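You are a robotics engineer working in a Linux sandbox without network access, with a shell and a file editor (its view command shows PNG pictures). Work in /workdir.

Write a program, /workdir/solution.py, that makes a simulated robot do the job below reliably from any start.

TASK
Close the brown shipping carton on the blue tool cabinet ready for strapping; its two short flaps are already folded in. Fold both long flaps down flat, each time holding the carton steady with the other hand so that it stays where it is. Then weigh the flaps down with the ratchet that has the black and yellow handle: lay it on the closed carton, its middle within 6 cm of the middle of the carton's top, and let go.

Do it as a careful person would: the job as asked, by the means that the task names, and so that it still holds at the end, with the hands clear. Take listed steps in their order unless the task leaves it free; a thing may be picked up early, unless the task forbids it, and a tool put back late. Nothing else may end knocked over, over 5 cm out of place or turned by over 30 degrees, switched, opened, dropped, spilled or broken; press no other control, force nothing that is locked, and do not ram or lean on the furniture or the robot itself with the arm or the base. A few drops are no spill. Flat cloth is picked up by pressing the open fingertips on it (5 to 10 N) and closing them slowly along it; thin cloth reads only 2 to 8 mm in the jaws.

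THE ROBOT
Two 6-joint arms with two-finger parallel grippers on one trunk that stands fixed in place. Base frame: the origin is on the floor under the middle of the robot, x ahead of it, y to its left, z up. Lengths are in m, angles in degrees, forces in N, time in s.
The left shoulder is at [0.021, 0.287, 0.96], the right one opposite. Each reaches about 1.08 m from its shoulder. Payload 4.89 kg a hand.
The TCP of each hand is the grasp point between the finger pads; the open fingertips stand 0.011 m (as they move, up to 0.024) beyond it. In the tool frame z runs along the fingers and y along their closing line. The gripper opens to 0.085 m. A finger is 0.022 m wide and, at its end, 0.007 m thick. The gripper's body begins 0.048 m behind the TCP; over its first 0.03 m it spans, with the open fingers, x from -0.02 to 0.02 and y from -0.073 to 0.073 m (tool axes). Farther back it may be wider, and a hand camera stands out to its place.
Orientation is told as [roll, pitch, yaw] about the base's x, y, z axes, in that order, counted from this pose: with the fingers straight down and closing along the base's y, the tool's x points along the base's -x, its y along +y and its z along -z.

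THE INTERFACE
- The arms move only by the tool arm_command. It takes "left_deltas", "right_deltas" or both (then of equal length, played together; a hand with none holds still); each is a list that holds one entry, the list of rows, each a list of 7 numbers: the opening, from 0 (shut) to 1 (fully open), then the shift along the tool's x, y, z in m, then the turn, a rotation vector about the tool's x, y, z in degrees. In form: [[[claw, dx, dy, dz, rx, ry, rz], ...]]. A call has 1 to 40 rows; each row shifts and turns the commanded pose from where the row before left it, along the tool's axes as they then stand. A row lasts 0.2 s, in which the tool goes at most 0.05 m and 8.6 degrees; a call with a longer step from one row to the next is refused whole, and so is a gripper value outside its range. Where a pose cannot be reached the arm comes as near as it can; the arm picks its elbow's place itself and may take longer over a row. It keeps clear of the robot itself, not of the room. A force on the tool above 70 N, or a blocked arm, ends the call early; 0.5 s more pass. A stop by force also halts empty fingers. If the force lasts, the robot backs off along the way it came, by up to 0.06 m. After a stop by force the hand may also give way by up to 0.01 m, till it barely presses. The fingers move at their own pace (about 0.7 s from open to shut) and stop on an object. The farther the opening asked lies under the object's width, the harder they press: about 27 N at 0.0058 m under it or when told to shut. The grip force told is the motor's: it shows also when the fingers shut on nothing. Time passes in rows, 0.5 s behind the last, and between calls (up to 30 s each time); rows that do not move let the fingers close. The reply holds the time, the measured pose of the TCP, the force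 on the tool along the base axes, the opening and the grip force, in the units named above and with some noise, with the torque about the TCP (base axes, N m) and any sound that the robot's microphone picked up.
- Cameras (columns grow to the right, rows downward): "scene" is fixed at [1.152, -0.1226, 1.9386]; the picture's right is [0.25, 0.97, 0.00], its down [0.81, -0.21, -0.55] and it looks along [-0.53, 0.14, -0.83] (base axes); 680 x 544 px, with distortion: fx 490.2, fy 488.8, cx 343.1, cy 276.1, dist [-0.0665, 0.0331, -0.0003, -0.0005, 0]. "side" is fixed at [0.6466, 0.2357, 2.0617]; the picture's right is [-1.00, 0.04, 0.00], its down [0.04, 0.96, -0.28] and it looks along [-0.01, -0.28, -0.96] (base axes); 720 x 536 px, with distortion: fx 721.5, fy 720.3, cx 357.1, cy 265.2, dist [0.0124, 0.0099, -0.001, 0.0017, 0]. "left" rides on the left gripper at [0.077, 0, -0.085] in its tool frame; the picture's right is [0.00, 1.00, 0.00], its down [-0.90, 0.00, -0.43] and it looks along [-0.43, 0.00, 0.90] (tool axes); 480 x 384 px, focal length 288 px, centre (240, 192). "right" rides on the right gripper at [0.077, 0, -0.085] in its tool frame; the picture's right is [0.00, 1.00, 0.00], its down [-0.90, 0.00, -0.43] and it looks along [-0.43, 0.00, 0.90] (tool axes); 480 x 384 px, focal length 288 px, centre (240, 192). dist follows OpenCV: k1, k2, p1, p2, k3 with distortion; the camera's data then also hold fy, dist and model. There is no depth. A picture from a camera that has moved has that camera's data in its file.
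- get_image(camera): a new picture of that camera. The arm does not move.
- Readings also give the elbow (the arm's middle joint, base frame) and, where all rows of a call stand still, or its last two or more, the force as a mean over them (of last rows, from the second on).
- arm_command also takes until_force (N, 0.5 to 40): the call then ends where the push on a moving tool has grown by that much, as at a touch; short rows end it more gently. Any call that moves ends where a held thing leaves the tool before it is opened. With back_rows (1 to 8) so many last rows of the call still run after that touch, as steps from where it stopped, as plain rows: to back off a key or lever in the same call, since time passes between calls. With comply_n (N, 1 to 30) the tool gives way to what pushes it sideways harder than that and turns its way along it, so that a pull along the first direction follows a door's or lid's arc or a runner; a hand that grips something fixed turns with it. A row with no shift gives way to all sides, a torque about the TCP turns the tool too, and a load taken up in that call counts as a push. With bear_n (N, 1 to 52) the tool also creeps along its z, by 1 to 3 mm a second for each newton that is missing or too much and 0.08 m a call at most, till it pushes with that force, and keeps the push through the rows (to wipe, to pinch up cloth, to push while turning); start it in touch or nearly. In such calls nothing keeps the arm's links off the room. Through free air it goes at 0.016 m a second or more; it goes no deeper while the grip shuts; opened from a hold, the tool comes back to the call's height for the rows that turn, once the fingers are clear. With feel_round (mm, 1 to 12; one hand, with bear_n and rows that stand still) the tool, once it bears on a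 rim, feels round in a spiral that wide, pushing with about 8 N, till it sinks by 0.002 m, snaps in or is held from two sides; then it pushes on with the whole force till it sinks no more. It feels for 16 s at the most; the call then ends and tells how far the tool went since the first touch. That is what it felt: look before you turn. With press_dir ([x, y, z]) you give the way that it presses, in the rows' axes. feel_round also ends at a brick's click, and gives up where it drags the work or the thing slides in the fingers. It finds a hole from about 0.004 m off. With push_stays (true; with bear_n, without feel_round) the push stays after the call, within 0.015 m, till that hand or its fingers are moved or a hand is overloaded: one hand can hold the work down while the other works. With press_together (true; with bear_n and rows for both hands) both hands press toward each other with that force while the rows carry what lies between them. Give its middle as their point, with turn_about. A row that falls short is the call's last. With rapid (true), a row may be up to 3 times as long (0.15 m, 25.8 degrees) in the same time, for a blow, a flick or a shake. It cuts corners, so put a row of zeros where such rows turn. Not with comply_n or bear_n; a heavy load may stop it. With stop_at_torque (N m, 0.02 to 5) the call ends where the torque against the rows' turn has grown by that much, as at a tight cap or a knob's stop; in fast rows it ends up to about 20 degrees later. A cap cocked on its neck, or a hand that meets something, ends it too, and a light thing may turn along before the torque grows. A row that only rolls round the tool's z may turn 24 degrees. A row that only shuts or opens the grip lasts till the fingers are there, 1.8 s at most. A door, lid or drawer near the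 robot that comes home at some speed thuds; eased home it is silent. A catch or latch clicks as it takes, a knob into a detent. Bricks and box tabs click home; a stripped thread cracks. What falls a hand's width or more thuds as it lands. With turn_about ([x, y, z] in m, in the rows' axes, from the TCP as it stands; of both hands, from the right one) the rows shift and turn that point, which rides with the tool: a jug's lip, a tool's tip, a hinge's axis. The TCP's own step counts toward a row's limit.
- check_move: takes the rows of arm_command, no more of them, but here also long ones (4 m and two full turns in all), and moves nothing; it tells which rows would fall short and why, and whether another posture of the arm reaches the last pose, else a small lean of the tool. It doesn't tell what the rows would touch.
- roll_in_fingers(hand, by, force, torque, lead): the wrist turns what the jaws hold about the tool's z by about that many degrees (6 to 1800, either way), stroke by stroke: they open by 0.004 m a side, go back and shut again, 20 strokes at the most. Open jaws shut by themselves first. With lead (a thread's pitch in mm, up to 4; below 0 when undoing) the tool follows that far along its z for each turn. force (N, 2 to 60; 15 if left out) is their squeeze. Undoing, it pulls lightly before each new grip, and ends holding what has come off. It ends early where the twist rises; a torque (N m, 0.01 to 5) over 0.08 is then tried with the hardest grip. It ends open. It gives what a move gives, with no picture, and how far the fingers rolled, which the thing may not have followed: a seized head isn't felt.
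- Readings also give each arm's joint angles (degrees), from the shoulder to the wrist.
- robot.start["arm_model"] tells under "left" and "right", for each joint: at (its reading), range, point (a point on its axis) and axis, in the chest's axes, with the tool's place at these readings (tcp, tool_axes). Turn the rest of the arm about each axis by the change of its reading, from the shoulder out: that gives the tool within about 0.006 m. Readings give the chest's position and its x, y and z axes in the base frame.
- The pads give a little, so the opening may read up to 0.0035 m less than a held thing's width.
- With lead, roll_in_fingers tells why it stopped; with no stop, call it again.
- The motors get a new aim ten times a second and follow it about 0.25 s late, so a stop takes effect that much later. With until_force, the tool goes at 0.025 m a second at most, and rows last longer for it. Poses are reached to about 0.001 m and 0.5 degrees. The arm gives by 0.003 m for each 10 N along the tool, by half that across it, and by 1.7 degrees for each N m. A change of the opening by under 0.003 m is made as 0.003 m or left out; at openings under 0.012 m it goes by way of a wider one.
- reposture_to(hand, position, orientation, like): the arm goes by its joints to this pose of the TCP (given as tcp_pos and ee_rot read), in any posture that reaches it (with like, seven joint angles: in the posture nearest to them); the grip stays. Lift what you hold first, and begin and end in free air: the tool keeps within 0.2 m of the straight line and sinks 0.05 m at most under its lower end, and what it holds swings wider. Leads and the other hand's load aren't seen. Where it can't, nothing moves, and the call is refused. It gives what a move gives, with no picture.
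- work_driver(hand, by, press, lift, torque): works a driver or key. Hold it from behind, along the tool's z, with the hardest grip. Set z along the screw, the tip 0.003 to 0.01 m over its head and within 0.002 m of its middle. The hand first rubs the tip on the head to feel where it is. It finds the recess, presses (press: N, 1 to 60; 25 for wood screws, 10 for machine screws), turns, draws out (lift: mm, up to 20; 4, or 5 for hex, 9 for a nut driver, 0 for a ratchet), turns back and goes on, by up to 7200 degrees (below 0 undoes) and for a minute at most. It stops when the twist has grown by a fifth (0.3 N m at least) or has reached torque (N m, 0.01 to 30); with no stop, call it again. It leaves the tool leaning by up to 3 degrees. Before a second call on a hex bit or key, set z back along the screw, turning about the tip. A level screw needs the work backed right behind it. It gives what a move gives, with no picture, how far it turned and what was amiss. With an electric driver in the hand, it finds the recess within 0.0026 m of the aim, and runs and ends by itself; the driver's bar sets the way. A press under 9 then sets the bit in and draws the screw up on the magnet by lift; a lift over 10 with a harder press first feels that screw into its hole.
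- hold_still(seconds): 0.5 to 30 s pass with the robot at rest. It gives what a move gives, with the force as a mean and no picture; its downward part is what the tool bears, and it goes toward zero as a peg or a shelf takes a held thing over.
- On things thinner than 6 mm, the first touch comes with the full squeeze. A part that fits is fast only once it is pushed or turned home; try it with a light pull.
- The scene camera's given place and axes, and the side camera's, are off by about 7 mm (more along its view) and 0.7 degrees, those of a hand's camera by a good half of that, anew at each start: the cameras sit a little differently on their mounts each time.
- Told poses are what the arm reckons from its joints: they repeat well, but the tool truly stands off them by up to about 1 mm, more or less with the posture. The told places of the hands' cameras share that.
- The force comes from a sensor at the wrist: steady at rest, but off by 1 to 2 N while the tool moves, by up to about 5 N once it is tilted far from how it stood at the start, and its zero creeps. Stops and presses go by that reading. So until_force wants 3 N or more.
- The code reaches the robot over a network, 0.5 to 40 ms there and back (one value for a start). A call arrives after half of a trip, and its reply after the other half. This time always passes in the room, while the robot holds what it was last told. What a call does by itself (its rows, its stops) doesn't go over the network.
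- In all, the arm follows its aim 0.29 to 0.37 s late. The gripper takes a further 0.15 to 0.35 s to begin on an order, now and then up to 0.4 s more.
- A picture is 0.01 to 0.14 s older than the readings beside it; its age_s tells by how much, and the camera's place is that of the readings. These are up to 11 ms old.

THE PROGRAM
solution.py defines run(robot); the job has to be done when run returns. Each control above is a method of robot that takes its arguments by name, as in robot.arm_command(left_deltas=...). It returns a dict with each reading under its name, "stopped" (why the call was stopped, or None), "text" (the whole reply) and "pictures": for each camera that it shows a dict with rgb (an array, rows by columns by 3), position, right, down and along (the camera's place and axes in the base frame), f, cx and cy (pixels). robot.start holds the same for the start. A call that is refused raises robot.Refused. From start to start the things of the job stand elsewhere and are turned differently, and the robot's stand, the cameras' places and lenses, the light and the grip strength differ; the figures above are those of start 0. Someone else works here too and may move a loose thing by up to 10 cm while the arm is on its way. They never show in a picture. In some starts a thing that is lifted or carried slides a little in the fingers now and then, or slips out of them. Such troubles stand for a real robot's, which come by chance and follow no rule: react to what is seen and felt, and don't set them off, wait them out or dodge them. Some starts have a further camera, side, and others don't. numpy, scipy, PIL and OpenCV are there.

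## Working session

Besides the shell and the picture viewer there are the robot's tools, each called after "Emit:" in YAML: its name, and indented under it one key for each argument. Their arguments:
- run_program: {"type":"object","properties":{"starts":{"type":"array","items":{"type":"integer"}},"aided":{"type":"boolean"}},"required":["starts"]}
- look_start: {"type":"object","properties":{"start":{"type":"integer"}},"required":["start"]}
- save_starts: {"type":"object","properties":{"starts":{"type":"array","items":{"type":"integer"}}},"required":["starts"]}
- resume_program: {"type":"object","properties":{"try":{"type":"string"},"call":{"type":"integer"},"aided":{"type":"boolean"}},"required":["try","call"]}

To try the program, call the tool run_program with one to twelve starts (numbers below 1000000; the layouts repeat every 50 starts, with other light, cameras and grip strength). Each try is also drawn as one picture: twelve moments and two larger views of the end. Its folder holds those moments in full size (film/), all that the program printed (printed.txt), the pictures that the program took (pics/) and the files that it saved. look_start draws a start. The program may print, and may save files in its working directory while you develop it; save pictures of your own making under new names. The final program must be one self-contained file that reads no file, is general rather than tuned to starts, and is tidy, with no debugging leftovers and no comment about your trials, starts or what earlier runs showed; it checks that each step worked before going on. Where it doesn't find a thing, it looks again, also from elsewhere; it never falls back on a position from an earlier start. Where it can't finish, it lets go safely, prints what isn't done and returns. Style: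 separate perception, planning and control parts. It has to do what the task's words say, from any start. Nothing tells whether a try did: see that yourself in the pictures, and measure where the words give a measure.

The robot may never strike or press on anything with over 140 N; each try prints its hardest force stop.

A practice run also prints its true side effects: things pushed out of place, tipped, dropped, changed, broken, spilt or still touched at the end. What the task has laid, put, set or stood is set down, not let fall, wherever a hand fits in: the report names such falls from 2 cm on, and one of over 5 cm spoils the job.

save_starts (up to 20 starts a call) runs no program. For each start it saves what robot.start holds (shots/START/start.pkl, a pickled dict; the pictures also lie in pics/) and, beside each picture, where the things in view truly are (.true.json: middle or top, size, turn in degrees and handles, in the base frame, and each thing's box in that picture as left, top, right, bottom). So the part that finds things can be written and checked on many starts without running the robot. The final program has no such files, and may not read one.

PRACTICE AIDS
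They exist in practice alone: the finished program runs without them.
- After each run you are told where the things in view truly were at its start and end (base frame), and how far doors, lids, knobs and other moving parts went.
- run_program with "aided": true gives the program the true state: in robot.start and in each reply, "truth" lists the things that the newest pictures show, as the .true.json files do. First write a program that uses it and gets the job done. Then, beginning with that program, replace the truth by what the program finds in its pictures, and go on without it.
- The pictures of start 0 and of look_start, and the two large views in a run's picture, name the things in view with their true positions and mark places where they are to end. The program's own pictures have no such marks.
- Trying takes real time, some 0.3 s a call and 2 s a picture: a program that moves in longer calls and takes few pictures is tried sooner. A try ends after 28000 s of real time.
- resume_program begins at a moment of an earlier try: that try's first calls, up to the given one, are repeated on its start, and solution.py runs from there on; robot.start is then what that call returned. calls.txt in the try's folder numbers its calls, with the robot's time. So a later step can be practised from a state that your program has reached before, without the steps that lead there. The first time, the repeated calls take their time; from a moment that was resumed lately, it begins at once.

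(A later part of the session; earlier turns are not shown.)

```bash
cd /workdir && cat src/a_head.py src/b_see.py
```

```text
"""Close the carton's long flaps and weigh them down with the ratchet.

One hand clamps an end of the carton, a finger on its top and a finger on its
wall, while the other sweeps a long flap down about its crease; then the same
for the second flap. The ratchet is taken at its balance point and laid across
the seam.

The file has four parts: shapes and geometry, perception, planning, control.
Lengths are in metres, angles in radians and forces in newtons. A tool pose is
six numbers: the TCP, the tool's lean (a level rotation vector) and its turn
about the vertical.
"""
from contextlib import contextmanager, suppress
from dataclasses import dataclass, replace
from itertools import islice, permutations, product

import cv2
import numpy as np
from scipy.spatial.distance import cdist
from scipy.spatial.transform import Rotation

# =============================================================================
# Shapes and geometry
# =============================================================================

HANDS = ("left", "right")
OTHER = {"left": "right", "right": "left"}
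SIDES = (-1, 1)
UP = np.array([0.0, 0.0, 1.0])
TOOL_DOWN = np.diag([-1.0, 1.0, -1.0])

CABINET_HEIGHT = 0.96       # first guess only: refined by sight, then by touch

HALF_LENGTH, HALF_WIDTH = 0.164, 0.114      # of the carton
CARD = 0.004                # thickness of the board
SHORT_TOP = 0.184           # top of the short flaps, over the carton's foot
CLOSED_TOP = 0.188          # top of the flat long flaps
FLAP_REACH = 0.111          # from a flap's crease to its free edge
FLAT = np.radians(10)       # a flap that rises less than this is down

RATCHET_HALF = 0.10         # places along the ratchet count from its middle
CAP_AT, COLLAR_AT, BALANCE_AT = -0.093, -0.008, 0.032
HANDLE_HEIGHT = 0.012       # of the handle's axis, over what it lies on
SHAFT_HEIGHT = 0.009

FULL_OPENING = 0.085
PAD_HALF_WIDTH, PAD_THICKNESS = 0.011, 0.007


def unit(vector):
    return vector / np.maximum(np.linalg.norm(vector, axis=-1, keepdims=True), 1e-9)


def heading(yaw):
    return np.array([np.cos(yaw), np.sin(yaw), 0.0])


def wrap(angle):
    return (angle + np.pi) % (2 * np.pi) - np.pi


def axes_of(poses):
    """The tool's axes (as columns) at one pose or at an array of poses."""
    flat = np.reshape(poses, (-1, 6))
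    lean = Rotation.from_rotvec(np.c_[flat[:, 3:5], np.zeros(len(flat))]).as_matrix()
    turn = Rotation.from_rotvec(np.outer(flat[:, 5], UP)).as_matrix()
    return (lean @ turn @ TOOL_DOWN).reshape(np.shape(poses)[:-1] + (3, 3))


def pose_of(position, axes):
    pivot = np.cross(-UP, axes[:, 2])
    lean = unit(pivot) * np.arctan2(np.linalg.norm(pivot), -axes[2, 2])
    turn = Rotation.from_rotvec(lean).as_matrix().T @ axes @ TOOL_DOWN
    return np.r_[position, lean[:2], np.arctan2(turn[1, 0], turn[0, 0])]


def tool_axes(pointing, closing):
    """Axes of a tool whose fingers point and close along the given directions."""
    z = unit(pointing)
    y = unit(closing - z * (closing @ z))
    return np.c_[np.cross(y, z), y, z]


def shifted(pose, shift):
    return np.r_[pose[:3] + shift, pose[3:]]


def pose_gap(pose, other):
    """How far two poses are apart, with a radian counted as 0.1 m."""
    change = pose - other
    return np.linalg.norm(np.r_[change[:3], 0.1 * wrap(change[3:])])


def densify(poses, step, turn=np.radians(7)):
    """Poses along straight lines through the given ones, the first included."""
    path = [np.asarray(poses[0])]
    for start, goal in zip(poses, poses[1:]):
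        change = goal - start
        swing = np.linalg.norm(change[3:5]) + abs(change[5])
        count = max(1, int(np.ceil(max(np.linalg.norm(change[:3]) / step, swing / turn))))
        path.extend(start + change * k / count for k in range(1, count + 1))


def tip_reach(opening):
    """How far the fingertips stand beyond the TCP; the fingers swing on links."""
    return np.sqrt(0.0575 ** 2 - (opening / 2 - 0.0055) ** 2) - 0.033


@dataclass(frozen=True)
class Box:
    middle: np.ndarray
    axes: np.ndarray
    half: np.ndarray

    def distance(self, points):
        """Signed distance of the points from the box."""
        beyond = np.abs((points - self.middle) @ self.axes) - self.half
        return (np.linalg.norm(np.maximum(beyond, 0), axis=-1)
                + np.minimum(beyond.max(axis=-1), 0))

    def clearing(self, points, gap):
        """The shift that takes the nearest of the points to that gap from the box, if it is nearer."""
        distances = self.distance(points)
        nearest = points[np.argmin(distances)]
        return unit(self.distance(nearest + 0.001 * np.eye(3)) - distances.min()) * max(0, gap - distances.min())

    def corners(self):
        return self.middle + (np.array(list(product(SIDES, repeat=3))) * self.half) @ self.axes.T


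@dataclass(frozen=True)
class Carton:
    foot: np.ndarray        # the middle of its bottom
    yaw: float              # of its long axis
    rises: tuple            # of the long flaps over the level, in the order of SIDES

    @property
    def along(self):
        return heading(self.yaw)

    @property
    def across(self):
        return heading(self.yaw + np.pi / 2)

    @property
    def top(self):
        return self.foot + CLOSED_TOP * UP

    def point(self, along, across, height):
        return self.foot + along * self.along + across * self.across + height * UP

    def rise(self, side):
        return self.rises[SIDES.index(side)]

    def with_rise(self, side, rise):
        return replace(self, rises=tuple(rise if s == side else self.rise(s) for s in SIDES))

    def standing(self):
        return [side for side in SIDES if self.rise(side) > FLAT]

    def crease(self, side, rise):
        """A long flap's crease, the direction to its free edge and its outer normal."""
        inward = -side * self.across
        return (self.point(0, side * (HALF_WIDTH - CARD / 2), CLOSED_TOP - CARD / 2),
                inward * np.cos(rise) + UP * np.sin(rise),
                UP * np.cos(rise) - inward * np.sin(rise))

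    def body(self):
        return Box(self.point(0, 0, SHORT_TOP / 2), np.c_[self.along, self.across, UP],
                   np.array([HALF_LENGTH, HALF_WIDTH, SHORT_TOP / 2]))

    def flap(self, side):
        crease, outward, normal = self.crease(side, self.rise(side))
        return Box(crease + outward * FLAP_REACH / 2, np.c_[self.along, outward, normal],
                   np.array([HALF_LENGTH, FLAP_REACH / 2, CARD / 2]))

    def boxes(self):
        return [self.body()] + [self.flap(side) for side in SIDES]


@dataclass(frozen=True)
class Ratchet:
    middle: np.ndarray      # under its middle, on the surface that bears it
    yaw: float              # from its handle to its head

    def point(self, along, height):
        return self.middle + along * heading(self.yaw) + height * UP

    def spine(self):
        """Points along its axis."""
        return np.array([self.point(along, HANDLE_HEIGHT) for along in np.linspace(-0.9, 0.9, 9) * RATCHET_HALF])
# =============================================================================
# Perception
# =============================================================================

CARDBOARD = np.array([0.205, 0.28])     # log(R/G) and log(G/B), against the picture's grey
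FIXED_CAMERA_ERROR = np.array([0.006, 0.006, 0.010, 0.010, 0.010, 0.010])
HAND_CAMERA_ERROR = 0.5 * FIXED_CAMERA_ERROR


def well_exposed(picture):
    brightness = picture["rgb"].max(axis=2)
    return brightness.mean() > 45 and np.mean(brightness > 250) < 0.25


def sample(image, pixels, outside=0.0):
    """The image's values at an array of pixels of shape (rows, columns, 2)."""
    return cv2.remap(image, pixels.astype(np.float32), None, cv2.INTER_LINEAR,
                     borderMode=cv2.BORDER_CONSTANT, borderValue=outside)


class View:
    """One picture with its camera, sorted into cardboard, yellow and what the robot hides."""

    def __init__(self, camera, picture, robot_spheres):
        self.camera = camera
        self.eye = np.array(picture["position"], float)
        self.axes = np.array([picture["right"], picture["down"], picture["along"]], float)
        self.focal = np.array([picture["f"], picture.get("fy", picture["f"])])
        self.centre = np.array([picture["cx"], picture["cy"]])
        self.distortion = np.array(picture.get("dist", np.zeros(5)), float)
        self.error = HAND_CAMERA_ERROR if camera in HANDS else FIXED_CAMERA_ERROR
        self.correction = np.zeros(6)       # shift and turn of the camera, in its own axes
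        self._sort_colours(picture["rgb"].astype(np.float32))
        self._find_hidden(robot_spheres)

    def _sort_colours(self, rgb):
        glare = rgb[..., :2].min(axis=2) > 235
        rgb = cv2.GaussianBlur(rgb * np.float32(np.clip(100 / (rgb.mean() + 1), 1, 8)), (0, 0), 0.9) + 6
        self.logs = np.log(rgb)
        tint = -np.diff(self.logs, axis=2)
        brightness = rgb.max(axis=2)
        plain, grey = tint[::3, ::3][np.abs(brightness[::3, ::3] - 140) < 105], np.zeros(2)
        for radius in (0.19, 0.12, 0.08):
            near = plain[np.linalg.norm(plain - grey, axis=1) < radius]
            grey = np.median(near, axis=0) if len(near) > 200 else grey
        tint = tint - grey
        brown = tint @ CARDBOARD / (CARDBOARD @ CARDBOARD)
        astray = np.linalg.norm(tint - brown[..., None] * CARDBOARD, axis=2)
        self.cardboard = ((brown > 0.5) & (astray < 0.15)).astype(np.float32)
        self.warmth = (rgb[..., 0] - rgb[..., 2] * np.exp(grey.sum())).astype(np.float32)
        yellow = (tint[..., 1] > 0.3) & (tint[..., 1] - tint[..., 0] > 0.27) & (tint[..., 0] > -0.05)
        yellow = (yellow & (brightness > 55) | glare & (tint[..., 1] > 0.15)).astype(np.uint8)
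        self.yellow = yellow | glare & cv2.morphologyEx(yellow, cv2.MORPH_CLOSE, np.ones((41, 41)))

    def _find_hidden(self, spheres):
        height, width = self.cardboard.shape
        grid = np.stack(np.meshgrid(np.arange(1.5, width, 4), np.arange(1.5, height, 4)), axis=-1)
        offsets = spheres[:, :3] - self.eye
        distance = np.linalg.norm(offsets, axis=1)
        apart = distance > spheres[:, 3] + 0.015
        grazing = np.sqrt(distance[apart] ** 2 - spheres[apart, 3] ** 2)
        hit = (self.rays(grid.reshape(-1, 2)) @ offsets[apart].T > grazing).any(axis=1)
        self.visible = 1 - cv2.resize(hit.reshape(grid.shape[:2]).astype(np.float32), (width, height))

    def project(self, points, correction=None):
        """The pixels of the points."""
        correction = self.correction if correction is None else correction
        local = (points - self.eye) @ self.axes.T - correction[:3]
        local = local - np.cross(correction[3:], local)
        flat = np.clip(local[..., :2] / np.maximum(local[..., 2:], 0.02), -3, 3)
        square = np.minimum(np.sum(flat ** 2, axis=-1, keepdims=True), 1)
        k1, k2 = self.distortion[:2]
        return self.centre + self.focal * flat * (1 + k1 * square + k2 * square ** 2)

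    def rays(self, pixels):
        seen = flat = (pixels - self.centre) / self.focal
        k1, k2 = self.distortion[:2]
        for _ in range(4):
            square = np.minimum(np.sum(flat ** 2, axis=1, keepdims=True), 1)
            flat = seen / (1 + k1 * square + k2 * square ** 2)
        local = np.c_[flat, np.ones(len(flat))]
        return unit((local + np.cross(self.correction[3:], local)) @ self.axes)

    def on_level(self, pixels, height):
        """The points at that height which the pixels show."""
        eye, rays = self.eye + self.correction[:3] @ self.axes, self.rays(pixels)
        return eye + rays * (height - eye[2]) / np.minimum(rays[:, 2:], -0.05)

    def silhouette(self, carton):
        mask = np.zeros(self.cardboard.shape, np.uint8)
        for box in carton.boxes():
            corners = np.round(self.project(box.corners()) * 8).astype(np.int32)
            cv2.fillConvexPoly(mask, cv2.convexHull(corners), 1, shift=3)
        return mask


# --- the carton

def carton_guesses(views, height):
    """Rough poses: where a carton's footprint best fits the space that looks brown from everywhere."""
    cell = 0.012
    xs, ys = np.arange(0.15, 1.3, cell), np.arange(-0.8, 0.8, cell)
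    grid = np.stack(np.meshgrid(xs, ys, [0.0], indexing="ij"), axis=-1)[:, :, 0]
    brown, plain = np.zeros((2,) + grid.shape[:2], np.float32)
    for view, level in product(views, height + np.array([0.02, 0.09, 0.16])):
        pixels = view.project(grid + level * UP)
        seen, cardboard = sample(view.visible, pixels), sample(view.cardboard, pixels)
        brown += seen * cardboard
        plain += seen * (1 - cardboard)
    evidence = (brown - 2.5 * plain) / (brown + plain + 1)
    span = np.arange(-18, 19) * cell
    offsets = np.stack(np.meshgrid(span, span, [0.0], indexing="ij"), axis=-1)[:, :, 0]
    peaks = []
    for yaw in np.radians(range(0, 180, 10)):
        footprint = Carton(-0.05 * UP, yaw, (0, 0)).body().distance(offsets) < 0
        score = cv2.filter2D(evidence, -1, (footprint / footprint.sum()).astype(np.float32))
        row, column = np.unravel_index(np.argmax(score), score.shape)
        peaks.append((score[row, column], Carton(np.array([xs[row], ys[column], height]), yaw, (1.0, 1.0))))
    guesses = []
    for _, peak in sorted(peaks, key=lambda peak: -peak[0]):
        if all(abs(wrap(2 * (peak.yaw - guess.yaw))) > np.radians(50) for guess in guesses):
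            guesses.append(peak)
    return guesses[:4]


def outline(view, carton, reach):
    """Samples of the carton's outline and the brown region's edge beside each.

    Gives the samples as weights of the carton's corners, and for each the outward
    direction in the picture and the pixel at which the edge was found.
    """
    corners = np.concatenate([box.corners() for box in carton.boxes()])
    pixels = view.project(corners)
    weights, normals = [], []
    for first in range(0, len(corners), 8):
        own = pixels[first:first + 8]
        hull = first + cv2.convexHull(own.astype(np.float32), returnPoints=False).ravel()
        for a, b in zip(hull, np.roll(hull, -1)):
            normal = unit(np.array([[0, 1], [-1, 0]]) @ (pixels[b] - pixels[a]))
            normal *= np.sign(normal @ (pixels[a] - own.mean(axis=0)))
            count = int(np.linalg.norm(corners[b] - corners[a]) / 0.012)
            for part in np.linspace(0, 1, count + 2)[1:-1]:
                weights.append(np.eye(len(corners))[a] * (1 - part) + np.eye(len(corners))[b] * part)
                normals.append(normal)
    weights, normals = np.array(weights), np.array(normals)
    points = view.project(weights @ corners)
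    steps = np.arange(-reach - 4, reach + 5)
    lines = points[:, None] + steps[:, None] * normals[:, None]

    covered = sample(view.silhouette(carton).astype(np.float32), lines)
    free = (covered[:, steps >= 2][:, :6].max(axis=1) < 0.5) & (covered[:, steps == -3][:, 0] > 0.5)
    cardboard, warmth, visible = (sample(image, lines) for image in (view.cardboard, view.warmth, view.visible))
    border = (cardboard[:, :-8] - cardboard[:, 8:] > 0.8) & (np.minimum(visible[:, :-8], visible[:, 8:]) > 0.99)
    drop = (warmth[:, 3:-5] - warmth[:, 5:-3]) / np.maximum(warmth[:, :-8], 5)
    strength = border * np.minimum(drop, 1) * (1 - 0.5 * np.abs(steps[4:-4]) / reach)
    best = strength.argmax(axis=1)
    found = free & (strength.max(axis=1) > 0.1)
    edges = points + steps[4:-4][best, None] * normals
    return weights[found], normals[found], edges[found]


def align_carton(views, carton, height_error, reaches):
    """The carton moved onto the edges in the views; corrects the views' cameras along with it."""
    def moved(change):
        return Carton(carton.foot + change[:3], carton.yaw + change[3],
                      tuple(np.maximum(0, np.add(carton.rises, change[4:]))))

    def corners(change):
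        return np.concatenate([box.corners() for box in moved(change).boxes()])

    nudges = 1e-4 * np.eye(6)
    for reach in reaches:
        spread = np.concatenate([[0.05, 0.05, height_error, 0.3, 0.15, 0.15]] + [view.error for view in views])
        offset = np.concatenate([np.zeros(6)] + [view.correction for view in views])
        rows, targets = [np.diag(1 / spread)], [-offset / spread]
        base, nudged = corners(np.zeros(6)), [corners(nudge) for nudge in nudges]
        for index, view in enumerate(views, 1):
            weights, normals, edges = outline(view, carton, reach)
            pixels = view.project(weights @ base)
            variants = [view.project(weights @ other) for other in nudged]
            variants += [view.project(weights @ base, view.correction + nudge) for nudge in nudges]
            slopes = np.sum((variants - pixels) * normals, axis=2).T / 1e-4
            miss = np.sum((edges - pixels) * normals, axis=1)
            trust = 0.3 / np.sqrt(1 + (3 * miss / reach) ** 2)
            block = np.zeros((len(miss), len(spread)))
            block[:, :6], block[:, 6 * index:6 * index + 6] = slopes[:, :6], slopes[:, 6:]
            rows.append(block * trust[:, None])
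            targets.append(miss * trust)
        step = np.linalg.lstsq(np.concatenate(rows), np.concatenate(targets), rcond=None)[0].reshape(-1, 6)
        carton = moved(step[0])
        for view, change in zip(views, step[1:]):
            view.correction = view.correction + change
    return carton


def best_rises(views, carton):
    """The carton with each long flap at the rise that covers most brown and least else."""
    gains = [view.visible * (2 * view.cardboard - 1) * np.sum((view.eye - carton.top) ** 2)
             / view.focal.prod() for view in views]
    for side in SIDES:
        trials = [carton.with_rise(side, rise) for rise in np.radians(range(0, 130, 8))]
        carton = max(trials, key=lambda trial: sum(
            cv2.mean(gain, mask)[0] * cv2.countNonZero(mask)
            for gain, mask in zip(gains, (view.silhouette(trial) for view in views))))
    return carton


def agreement(views, carton):
    """From 0 to 1: how far the carton's outline has brown just inside and none just outside."""
    inside, outside, seen = 0.0, 0.0, np.ones(2)
    for view in views:
        mask = view.silhouette(carton)
        inner, outer = (cv2.distanceTransform(image, cv2.DIST_L2, 3) for image in (mask, 1 - mask))
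        bands = [view.visible * ((depth > 2) & (depth < 7)) for depth in (inner, outer)]
        inside += np.sum(bands[0] * view.cardboard)
        outside += np.sum(bands[1] * view.cardboard)
        seen += [band.sum() for band in bands]
    return (inside / seen[0] - outside / seen[1]) * min(1, seen[0] / 2500)


def find_carton(views, known=None, level=None):
    """The carton as the views show it, or None.

    `known` is where it was last seen, `level` the height that it stands at if that has been felt.
    """
    height, height_error = (level, 1e-5) if level else (CABINET_HEIGHT, 0.02)

    def fit(guess):
        for view in views:
            view.correction = np.zeros(6)
        carton = replace(guess, foot=np.r_[guess.foot[:2], height])
        carton = align_carton(views, carton, height_error, (30, 20, 12, 8, 5, 4))
        carton = align_carton(views, best_rises(views, carton), height_error, (12, 8, 5, 4, 3))
        return agreement(views, carton), carton, [view.correction for view in views]

    fits = [fit(known)] if known else []
    if not fits or fits[0][0] < 0.88:
        for guess in carton_guesses(views, height):
            fits.append(fit(best_rises(views, guess)))
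            if fits[-1][0] >= 0.88:
                break
    score, carton, corrections = max(fits, key=lambda entry: entry[0])
    for view, correction in zip(views, corrections):
        view.correction = correction if score > 0.7 else np.zeros(6)
    return carton if score > 0.7 else None


# --- the ratchet

def yellow_spots(view):
    """The middles and the areas, in pixels, of the largest yellow patches."""
    mask = cv2.morphologyEx(view.yellow, cv2.MORPH_CLOSE, np.ones((3, 3)))
    hulls = [cv2.convexHull(contour) for contour in cv2.findContours(mask, cv2.RETR_EXTERNAL, cv2.CHAIN_APPROX_SIMPLE)[0]]
    spots = [(cv2.moments(hull), cv2.arcLength(hull, True)) for hull in hulls]
    spots = [(m["m00"] + rim / 2 + 1, m["m10"] / m["m00"], m["m01"] / m["m00"]) for m, rim in spots if m["m00"] >= 2]
    spots = np.reshape(sorted(spots, reverse=True)[:25], (-1, 3))
    return spots[:, 1:], spots[:, 0]


def ratchet_likeness(view, ratchet):
    """How well the view shows a dark grip behind the collar and a shaft before it; 0 if not at all."""
    def colours(first, last, asides):
        points = np.array([[ratchet.point(along, HANDLE_HEIGHT) + aside * heading(ratchet.yaw + np.pi / 2)
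                            for aside in asides] for along in np.linspace(first, last, 10)])
        return sample(view.logs, view.project(points), outside=4.0)

    def standing_out(first, last):
        body, ground = colours(first, last, (-0.004, 0, 0.004)), colours(first, last, (-0.024, 0.024))
        contrast = np.linalg.norm(body[:, :, None] - ground[:, None], axis=3).min(axis=2).max(axis=1)
        return np.minimum(contrast, 1).mean()

    grip = colours(CAP_AT + 0.018, COLLAR_AT - 0.022, (-0.003, 0, 0.003))[..., 0].mean()
    collar = colours(COLLAR_AT - 0.003, COLLAR_AT + 0.003, (-0.003, 0, 0.003))[..., 0].mean()
    if collar - grip < 0.35:
        return 0.0
    beyond_collar = standing_out(COLLAR_AT + 0.022, RATCHET_HALF - 0.008)
    beyond_cap = standing_out(CAP_AT - 0.09, CAP_AT - 0.02)
    return max(0.0, beyond_collar - beyond_cap)


def find_ratchet(view, carton):
    """The ratchet on the cabinet or on the carton, from its two yellow parts; or None."""
    middles, areas = yellow_spots(view)
    if len(middles) < 2:
        return None
    best, best_score = None, 0.12
    for level in (carton.foot[2], carton.top[2]):
        spots = view.on_level(middles, level + HANDLE_HEIGHT)
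        sizes = np.sqrt(areas) * ((spots - view.eye) @ view.axes[2]) / view.focal[0]
        for cap, collar in permutations(np.flatnonzero((sizes > 0.006) & (sizes < 0.04)), 2):
            span = spots[collar] - spots[cap]
            stretch = np.linalg.norm(span) / (COLLAR_AT - CAP_AT) - 1
            if abs(stretch) > 0.2:
                continue
            middle = spots[collar] - COLLAR_AT * unit(span) - HANDLE_HEIGHT * UP
            apart = carton.body().distance(np.r_[middle[:2], carton.top[2]])
            if not (apart < 0.01 if level == carton.top[2] else 0.01 < apart < 0.5):
                continue
            ratchet = Ratchet(middle, np.arctan2(span[1], span[0]))
            score = ratchet_likeness(view, ratchet) * (1 - 3 * abs(stretch))
            if score > best_score:
                best, best_score = ratchet, score
    return best


def collar_miss(view, ratchet):
    """How far, across the line of sight, the nearest yellow patch is from the ratchet's collar."""
    middles, areas = yellow_spots(view)
    sight = ratchet.point(COLLAR_AT, HANDLE_HEIGHT) - view.eye
    large = np.sqrt(areas) * (sight @ view.axes[2]) / view.focal[0] > 0.008
    return np.linalg.norm(np.cross(view.rays(middles[large]), sight), axis=1).min(initial=np.inf)
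```

```bash
cd /workdir && cat src/c_plan.py
```

```text
# =============================================================================
# Planning
# =============================================================================

HOLD_OPENING = 0.055
HOLD_GAP = (0.025, 0.015)   # from the wall and over the top, before feeling for them
FOLD_RADIUS = 0.08          # from the crease to where the fingertips push a flap
PICK_OPENING = 0.042
TIP_CLEARANCE = 0.001       # of the shut fingertips, over what the ratchet lies on
HOVER = 0.08                # over the ratchet, before going down to it
CARRY_HEIGHT = 0.045        # over the closed carton
FURNITURE_FROM = 0.28       # beyond this x, all stays over the cabinet's top
FLANK = (0.50, 0.22)        # beyond this y and under this height, other things may stand
PADS = 4                    # so many of the hand's spheres are its pads


def hand_spheres(opening):
    """Spheres (x, y, z, radius) round the hand in its own axes: the pads' first, the camera's last."""
    y, tip = opening / 2, tip_reach(opening)
    finger = [(y + 0.004, tip - 0.012, 0.012), (y + 0.005, tip - 0.030, 0.013),
              (y + 0.018, tip - 0.048, 0.015), (y / 2 + 0.036, -0.055, 0.015),
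              (0.056, -0.075, 0.015), (y / 2 + 0.010, -0.055, 0.021), (0.030, -0.088, 0.025)]
    spheres = [(0, side * a, b, radius) for a, b, radius in finger for side in SIDES]
    spheres += [(0, 0, -0.105, 0.041)] + [(0, 0, z, 0.045) for z in (-0.14, -0.18, -0.24, -0.29)]
    spheres += [(0.055, 0, -0.120, 0.028), (0.085, 0, -0.100, 0.032)]
    return np.array(spheres)


class Arm:
    """Kinematics of one arm in its elbow-up posture, from the robot's own model."""

    JOINTS = [0, 1, 3, 4, 5, 6]

    def __init__(self, model, chest):
        base, shoulder, elbow, wrist, swivel, flange = np.array(model["point"])[self.JOINTS]
        normal, swivel_axis = np.array(model["axis"])[[1, 5]]
        self.base = chest + base
        self.offsets = [(point - base) @ normal for point in (shoulder, elbow, swivel)]
        self.upper = np.linalg.norm(np.cross(elbow - shoulder, normal))
        self.fore = np.linalg.norm(np.cross(wrist - elbow, normal))
        self.neck = abs((flange - swivel) @ swivel_axis)
        self.tool = (model["tcp"] - swivel) @ np.array(model["tool_axes"][2])
        self.limits = np.radians(np.array(model["range"])[self.JOINTS])
        self.limits[4] = np.radians([10, 170])      # short of the stretched wrist

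    def solve(self, poses):
        """Joint angles at the poses (NaN out of reach), and spheres round the links."""
        axes = axes_of(poses)
        pointing = axes[:, :, 2]
        centre = poses[:, :3] - self.tool * pointing
        x, y, _ = (centre - self.base).T
        with np.errstate(invalid="ignore"):
            pan = np.arctan2(y, x) - np.arcsin(self.offsets[2] / np.hypot(x, y))
            ahead = np.c_[np.cos(pan), np.sin(pan), np.zeros_like(pan)]
            normal = np.cross(UP, ahead)
            neck = unit(np.cross(pointing, normal))
            wrist = centre - self.neck * neck
            out, rise = np.sum((wrist - self.base) * ahead, axis=1), wrist[:, 2] - self.base[2]
            bend = np.arccos((out ** 2 + rise ** 2 - self.upper ** 2 - self.fore ** 2)
                             / (2 * self.upper * self.fore))
        lift = np.arctan2(out, rise) - np.arctan2(self.fore * np.sin(bend),
                                                  self.upper + self.fore * np.cos(bend))
        droop = np.arctan2(-neck[:, 2], np.sum(neck * ahead, axis=1))
        swivel = np.arccos(np.clip(np.sum(pointing * normal, axis=1), -1, 1))
        roll = np.arctan2(-np.sum(neck * axes[:, :, 1], axis=1), -np.sum(neck * axes[:, :, 0], axis=1))
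        joints = np.c_[pan, lift, bend, lift + bend - droop, swivel, roll]

        elbow = self.base + self.upper * (ahead * np.sin(lift)[:, None] + np.outer(np.cos(lift), UP))
        upper, fore, outer = (normal * offset for offset in self.offsets)
        links = [(self.base + upper, elbow + upper, 7, 0.058),
                 (elbow, elbow + 1.2 * upper, 3, 0.062),
                 (elbow + fore, wrist - outer + fore, 8, 0.044),
                 (wrist - 1.2 * outer, wrist, 4, 0.046),
                 (wrist - 0.03 * neck, centre, 3, 0.046)]
        spheres = [np.c_[a + (b - a) * k, np.full(len(poses), radius)]
                   for a, b, count, radius in links for k in np.linspace(0, 1, count)]
        return joints, np.stack(spheres, axis=1)

    def posture(self, poses, shape):
        """How far the joints stay from their ends, and spheres round the hand's shape and the arm."""
        poses = np.reshape(poses, (-1, 6))
        joints, links = self.solve(poses)
        slack = np.minimum(joints - self.limits[:, 0], self.limits[:, 1] - joints).min(axis=1)
        centres = poses[:, None, :3] + np.einsum("nij,sj->nsi", axes_of(poses), shape[:, :3])
        radii = np.broadcast_to(shape[:, 3:], centres.shape[:2] + (1,))
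        spheres = np.concatenate([np.concatenate([centres, radii], axis=2), links], axis=1)
        return np.nan_to_num(slack, nan=-1.0), np.nan_to_num(spheres)

    def spheres(self, pose, opening):
        return self.posture(pose, hand_spheres(opening))[1][0]

    def unwound(self, poses):
        """The poses with their turn counted as the wrist has to wind for them."""
        flat = np.array(poses, float).reshape(-1, 6)
        joints = np.nan_to_num(self.solve(flat)[0])
        winding = joints[:, 0] + joints[:, 5]
        flat[:, 5] = winding + wrap(flat[:, 5] - winding)
        return flat.reshape(np.shape(poses))


@dataclass(frozen=True)
class Hold:
    hand: str
    inward: np.ndarray      # square to the wall that is clamped
    entry: np.ndarray       # pose clear of the carton
    ready: np.ndarray       # pose at HOLD_GAP from the wall and the top
    seated: np.ndarray      # pose with one finger on the wall and one on the top


@dataclass(frozen=True)
class Fold:
    hand: str
    side: int
    arc: np.ndarray         # poses from over the flap to the flap nearly flat
    flat: np.ndarray        # pose with the fingertips on the flat flap


@dataclass(frozen=True)
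class Transfer:
    hand: str
    pick: np.ndarray
    way: list               # poses from just over `pick` to CARRY_HEIGHT over `place`
    place: np.ndarray


@dataclass(frozen=True)
class Rake:
    hand: str
    behind: np.ndarray      # pose with the shut fingertips down behind the ratchet's shaft
    way: np.ndarray         # the level direction in which they draw it
    length: float


class Planner:
    """Chooses poses and ways that are in reach and clear of carton, furniture and the other arm."""

    def __init__(self, start):
        chest = np.array(start["chest position"])
        self.arms = {hand: Arm(start["arm_model"][hand], chest) for hand in HANDS}
        self.mast = Box(chest, np.eye(3), np.array([0.08, 0.04, 1.0]))

    def cost(self, hand, paths, shape, carton, other, margin=0.008, avoid=()):
        """One cost for each path of poses: infinite if out of reach or too near anything.

        `shape` holds the spheres of the hand, `other` those of the other arm.
        """
        slack, spheres = self.arms[hand].posture(paths, shape)
        reached = slack > np.radians(8)
        centres, radii = spheres[reached, :, :3], spheres[reached, :, 3]
        x, y, z = np.moveaxis(centres - carton.foot[2] * UP, -1, 0)
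        gaps = [box.distance(centres) for box in (*carton.boxes(), self.mast, *avoid)]
        room = (np.min(gaps + [np.where(x > FURNITURE_FROM, z, np.inf)], axis=0) - radii).min(axis=1)
        flank = (np.max([FURNITURE_FROM - x, FLANK[0] - np.abs(y), z - FLANK[1]], axis=0) - radii).min(axis=1)
        apart = (cdist(centres.reshape(-1, 3), other[:, :3]) - other[:, 3]).min(axis=1)
        apart = (apart.reshape(radii.shape) - radii).min(axis=1)
        strain = 3 * sum(np.maximum(0, 1 - value / ample) ** 2 for value, ample in
                         ((slack[reached], np.radians(40)), (room, 0.03), (apart, 0.10), (flank + 0.04, 0.04)))
        costs = np.full(len(slack), np.inf)
        costs[reached] = np.where((room > margin) & (apart > 0.025), strain, np.inf)
        return costs.reshape(np.shape(paths)[:-1]).max(axis=-1)

    def route(self, hand, start, goal, opening, carton, other):
        """Poses that lead from start to goal through free air, or None."""
        arm, shape = self.arms[hand], hand_spheres(opening)
        start, goal = arm.unwound(start), arm.unwound(goal)
        ways = [[start, goal]]
        for height in carton.foot[2] + np.array([0.28, 0.36, 0.44]):
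            over = [shifted(pose, max(0, height - pose[2]) * UP) for pose in (start, goal)]
            halfway = (over[0] + over[1]) / 2
            ways.append([start, *over, goal])
            ways.append([start, over[0], halfway * [1, 1, 1, 0, 0, 1], over[1], goal])
            ways.append([start, over[0], np.r_[self.station(hand, carton), 0, 0, halfway[5]], over[1], goal])
        costs = []
        for index, way in enumerate(ways):
            path = densify(way, 0.02)
            free = path[np.linalg.norm(path - start, axis=1) > 0.015]
            costs.append(0.05 * index + (self.cost(hand, free, shape, carton, other, margin=0.004)
                                         if len(free) else 0))
        best = int(np.argmin(costs))
        return ways[best][1:] if np.isfinite(costs[best]) else None

    # --- looking

    def station(self, hand, carton):
        """Where a hand waits: high, in front of its own shoulder."""
        base = self.arms[hand].base
        return np.array([base[0] + 0.30, base[1] * 0.85, carton.foot[2] + 0.44])

    @staticmethod
    def aimed(eye, target, bearing):
        """The pose that has the hand's camera at `eye`, seeing `target` clear of the fingers."""
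        camera = tool_axes(target - eye, heading(bearing + np.pi / 2))
        axes = camera @ Rotation.from_euler("y", 17, degrees=True).as_matrix()
        return pose_of(eye - axes @ [0.077, 0, -0.085], axes)

    def watch(self, hand, carton, target):
        """The pose at the hand's station from which its camera sees the target."""
        station = self.station(hand, carton)
        way = target - station
        return self.aimed(station + 0.06 * UP - 0.08 * unit(way * [1, 1, 0]), target,
                          np.arctan2(way[1], way[0]))

    def looks(self, target, carton, others, distance=0.28):
        """(hand, pose) pairs for a close look at the target, the best first."""
        found = []
        for hand in HANDS:
            poses, costs = [], []
            for slant, side, bearing in product(np.radians([0, 15, 30, 45]),
                                                np.radians(range(0, 360, 45)), np.radians([-60, 0, 60])):
                eye = target + distance * (UP * np.cos(slant) + heading(side) * np.sin(slant))
                sight = np.linspace(target + 0.03 * UP, eye, 12)
                if min(box.distance(sight).min() for box in carton.boxes()) > 0.02:
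                    poses.append(self.aimed(eye, target, bearing))
                    costs.append(2 * slant + 0.3 * abs(bearing))
            if poses:
                costs += self.cost(hand, np.array(poses)[:, None], hand_spheres(FULL_OPENING),
                                   carton, others[hand], margin=0.03)
                found += [(cost, hand, pose) for cost, pose in zip(costs, poses) if np.isfinite(cost)]
        return [(hand, pose) for _, hand, pose in sorted(found, key=lambda look: look[0])]

    # --- closing the flaps

    @staticmethod
    def astride(hand, edge, inward, tilt, veer, roll):
        """The hold across a wall's top edge at a point of it; `veer` is the angle of approach."""
        approach = Rotation.from_rotvec(veer * UP).apply(inward)
        axes = tool_axes(approach * np.sin(tilt) - UP * np.cos(tilt), roll * UP)
        span = roll * axes[:, 1] * HOLD_OPENING
        top_tip = edge + inward * (span @ inward - PAD_HALF_WIDTH * abs(np.sin(veer)))
        seated = pose_of(top_tip - span / 2 - axes[:, 2] * tip_reach(HOLD_OPENING), axes)
        ready = shifted(seated, HOLD_GAP[1] * UP - HOLD_GAP[0] * inward)
        return Hold(hand, inward, shifted(ready, 0.02 * UP - 0.04 * approach), ready, seated)

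    def holds(self, hand, carton, side, other):
        """(cost, Hold) pairs that stay out of the way of the flap on `side`, the best first."""
        if carton.rise(-side) > FLAT:
            edges = [(carton.point(end * HALF_LENGTH, -side * 0.04, SHORT_TOP), -end * carton.along)
                     for end in SIDES]
        else:
            edges = [(carton.point(end * HALF_LENGTH, -side * 0.06, CLOSED_TOP), -end * carton.along)
                     for end in SIDES]
            edges += [(carton.point(along, -side * HALF_WIDTH, CLOSED_TOP), side * carton.across)
                      for along in (-0.11, 0, 0.11)]
        holds, costs = [], []
        for (edge, inward), tilt, veer, roll in product(edges, np.radians([45, 54, 63]),
                                                        np.radians([0, -20, 20, -40, 40]), SIDES):
            holds.append(self.astride(hand, edge, inward, tilt, veer, roll))
            costs.append(2 * abs(tilt - np.radians(50)) + 1.5 * veer ** 2)
        sweep = Box(carton.point(0, side * HALF_WIDTH / 2, CLOSED_TOP + FLAP_REACH / 2), carton.body().axes,
                    np.array([HALF_LENGTH, HALF_WIDTH / 2, FLAP_REACH / 2]))
        shape = hand_spheres(HOLD_OPENING)
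        paths = np.array([[hold.entry, hold.ready, hold.seated] for hold in holds])
        costs += np.maximum(self.cost(hand, paths[:, :2], shape, carton, other, avoid=[sweep]),
                            self.cost(hand, paths[:, 2:], shape[PADS:], carton, other, avoid=[sweep]))
        return [(costs[k], holds[k]) for k in np.argsort(costs) if np.isfinite(costs[k])]

    @staticmethod
    def on_flap(carton, side, along, rise, axes):
        """Where the TCP is while the shut fingertips touch the flap at that rise."""
        crease, outward, normal = carton.crease(side, rise)
        standoff = np.abs(normal @ axes[:, :2]) @ [PAD_HALF_WIDTH, PAD_THICKNESS]
        return (crease + along * carton.along + FOLD_RADIUS * outward
                + (CARD / 2 + standoff) * normal - axes[:, 2] * tip_reach(0))

    def fold(self, hand, carton, side, other):
        """The best sweep of one flap with the other arm where it is, and its cost."""
        first = carton.rise(side) + np.radians(14)
        rises = np.linspace(first, np.radians(5), 8)
        away = carton.foot - self.arms[hand].base
        bearing = np.arctan2(away[1], away[0])
        leans = [(0, 0)] + list(product(np.radians([15, 30, 45]), np.radians([-35, 0, 35])))
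        sweeps, costs = [], []
        for (tilt, veer), turn in product(leans, np.radians([-90, -45, 0, 45, 90])):
            lean = -tilt * heading(bearing + veer + np.pi / 2)
            pose = np.r_[0, 0, 0, lean[:2], bearing + turn]
            axes = axes_of(pose)
            sweep = np.array([shifted(pose, self.on_flap(carton, side, 0, rise, axes))
                              for rise in (*rises, 0)])
            for along in (-0.10, -0.05, 0, 0.05, 0.10):
                sweeps.append(sweep + np.r_[along * carton.along, 0, 0, 0])
                costs.append(1.5 * tilt + 0.1 * abs(turn) + 2 * abs(along))
        sweeps = np.array(sweeps)
        overhead = sweeps[:, :1] + np.r_[0.03 * UP, 0, 0, 0]
        shape = hand_spheres(0)[PADS:]
        costs += np.maximum(
            self.cost(hand, np.concatenate([overhead, sweeps[:, :1]], axis=1), shape,
                      carton.with_rise(side, first), other, margin=0.003),
            self.cost(hand, sweeps[:, [4, -1]], shape, carton.with_rise(side, 0), other))
        best = int(np.argmin(costs))
        arc = self.arms[hand].unwound(np.r_[overhead[best], sweeps[best]])
        return Fold(hand, side, arc[:-1], arc[-1]), costs[best]

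    def closings(self, carton, others):
        """(Hold, Fold) pairs for closing one of the standing flaps, the best first."""
        plans = []
        for holder, side in product(HANDS, carton.standing()):
            for cost, hold in self.holds(holder, carton, side, others[holder])[:14]:
                fold, effort = self.fold(OTHER[holder], carton, side,
                                         self.arms[holder].spheres(hold.seated, HOLD_OPENING))
                if np.isfinite(effort):
                    plans.append((cost + effort, hold, fold))
        return [(hold, fold) for _, hold, fold in sorted(plans, key=lambda plan: plan[0])]

    # --- moving the ratchet

    @staticmethod
    def grip(ratchet, flip, pitch, roll):
        """The pose that has the ratchet's balance point low between the pads."""
        lean = Rotation.from_euler("XY", [roll, pitch]).as_matrix()
        axes = Rotation.from_rotvec(UP * (ratchet.yaw + flip)).as_matrix() @ lean @ TOOL_DOWN
        depth = max(np.abs(axes[2]) @ [PAD_HALF_WIDTH, opening / 2 + PAD_THICKNESS, tip_reach(opening)]
                    for opening in (0.016, PICK_OPENING))
        back = (depth + TIP_CLEARANCE - SHAFT_HEIGHT) / -axes[2, 2]
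        return pose_of(ratchet.point(BALANCE_AT, SHAFT_HEIGHT) - back * axes[:, 2], axes)

    def transfers(self, ratchet, carton, others):
        """Ways to take the ratchet and lay it across the seam, the best first."""
        styles = list(product((0, np.pi), np.radians([0, -12, 12, -24, 24, -36, 36, -48, 48]),
                              np.radians([0, -8, 8, -16, 16])))
        picks = np.array([self.grip(ratchet, *style) for style in styles])
        shape = hand_spheres(PICK_OPENING)[PADS:]
        headroom = cdist(picks[:, :3] + axes_of(picks) @ shape[-1, :3], ratchet.spine()).min(axis=1)
        found = []
        for hand in HANDS:
            arm = self.arms[hand]
            nearer = unit((arm.base - carton.foot) * [1, 1, 0])
            lays = [(Ratchet(carton.top + offset * nearer, carton.yaw + side * np.pi / 2 + skew),
                     60 * offset + abs(skew))
                    for offset, side, skew in product((0, 0.012, 0.024), SIDES,
                                                      np.radians([0, -20, 20, -40, 40]))]
            costs = self.cost(hand, self.plumb(picks, HOVER), shape, carton, others[hand], margin=0.003)
            costs += [1.2 * abs(pitch) + 10 * abs(roll) for _, pitch, roll in styles]
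            for k in np.flatnonzero(np.isfinite(costs) & (headroom > 0.06)):
                pick = arm.unwound(picks[k])
                places = arm.unwound([self.grip(lay, *styles[k]) for lay, _ in lays])
                efforts = (self.cost(hand, self.plumb(places, HOVER), shape, carton, others[hand])
                           + [effort for _, effort in lays] + 0.25 * np.abs(places[:, 5] - pick[5]))
                found += [(costs[k] + efforts[n], hand, pick, places[n])
                          for n in np.argsort(efforts)[:3] if np.isfinite(efforts[n])]
        for _, hand, pick, place in sorted(found, key=lambda entry: entry[0]):
            way = self.carry(hand, ratchet, pick, place, carton, others[hand])
            if way is not None:
                yield Transfer(hand, pick, way, place)

    @staticmethod
    def plumb(poses, height):
        """Paths from each of the poses straight up by the height."""
        return np.stack([poses, poses + np.r_[height * UP, 0, 0, 0]], axis=1)

    def carry(self, hand, ratchet, pick, place, carton, other):
        """Poses that take the ratchet up and, level all the way, to just over its place; or None."""
        spine = ratchet.spine()
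        shape = np.r_[hand_spheres(0.016), np.c_[(spine - pick[:3]) @ axes_of(pick), np.full(len(spine), 0.018)]]
        above = shifted(place, CARRY_HEIGHT * UP)
        nearer = unit((self.arms[hand].base - pick[:3]) * [1, 1, 0])
        off_wall = carton.body().clearing(spine, 0.035) * [1, 1, 0]
        for pull, bow in product((0, 0.03, 0.06), (0, 0.05)):
            lifted = shifted(pick, (above[2] - pick[2]) * UP + off_wall + pull * nearer)
            way = [shifted(pick, 0.025 * UP + off_wall), lifted]
            for part in np.linspace(0, 1, 13)[1:]:
                turn = part * (place[5] - pick[5])
                position = lifted[:3] + part * (above - lifted)[:3] + bow * np.sin(np.pi * part) * nearer
                lean = Rotation.from_rotvec(turn * UP).apply(np.r_[pick[3:5], 0])
                way.append(np.r_[position, lean[:2], pick[5] + turn])
            if np.isfinite(self.cost(hand, densify(way, 0.02), shape, carton, other, margin=0.002)):
                return way
        return None

    def rakes(self, ratchet, carton, others):
        """Ways to draw the ratchet sideways to where it can be taken, the best first."""
        found = []
        for side, length in product(SIDES, (0.05, 0.075, 0.10)):
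            way = heading(ratchet.yaw + side * np.pi / 2)
            drawn = replace(ratchet, middle=ratchet.middle + length * way)
            if (carton.body().distance(drawn.spine()).min() < 0.015
                    or next(self.transfers(drawn, carton, others), None) is None):
                continue
            styles = list(product(np.radians([0, 15, 25, 35, 45]), np.radians([0, -20, 20]),
                                  np.radians([0, 90, 180, 270])))
            poses, gaps = map(np.array, zip(*(self.hook(ratchet, carton, way, *style) for style in styles)))
            paths = self.plumb(poses, HOVER)
            paths = np.concatenate([paths, paths + np.r_[length * way, 0, 0, 0]], axis=1)
            efforts = np.array([lean + abs(pitch) for lean, pitch, _ in styles]) + 10 * length - 150 * gaps
            for hand in HANDS:
                costs = efforts + self.cost(hand, paths, hand_spheres(0)[PADS:], carton, others[hand], margin=0)
                found += [(cost, Rake(hand, pose, way, length + gap))
                          for cost, pose, gap in zip(costs, poses, gaps) if np.isfinite(cost) and gap > 0]
        return [rake for _, rake in sorted(found, key=lambda entry: entry[0])]

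    @staticmethod
    def hook(ratchet, carton, way, lean, pitch, turn):
        """The pose with the shut fingertips as far behind the shaft as the carton lets them, and that gap."""
        axes = tool_axes(-UP - np.tan(lean) * way + np.tan(pitch) * heading(ratchet.yaw), heading(ratchet.yaw + turn))
        depth, height = np.abs(np.array([way, UP]) @ axes[:, :2]) @ [PAD_HALF_WIDTH, PAD_THICKNESS]
        shaft = ratchet.point(BALANCE_AT, height + 0.003)
        gap = 0.024 + min(0, carton.body().distance(shaft - (0.024 + 2 * depth) * way))
        return pose_of(shaft - (gap + depth) * way - axes[:, 2] * tip_reach(0), axes), gap
```

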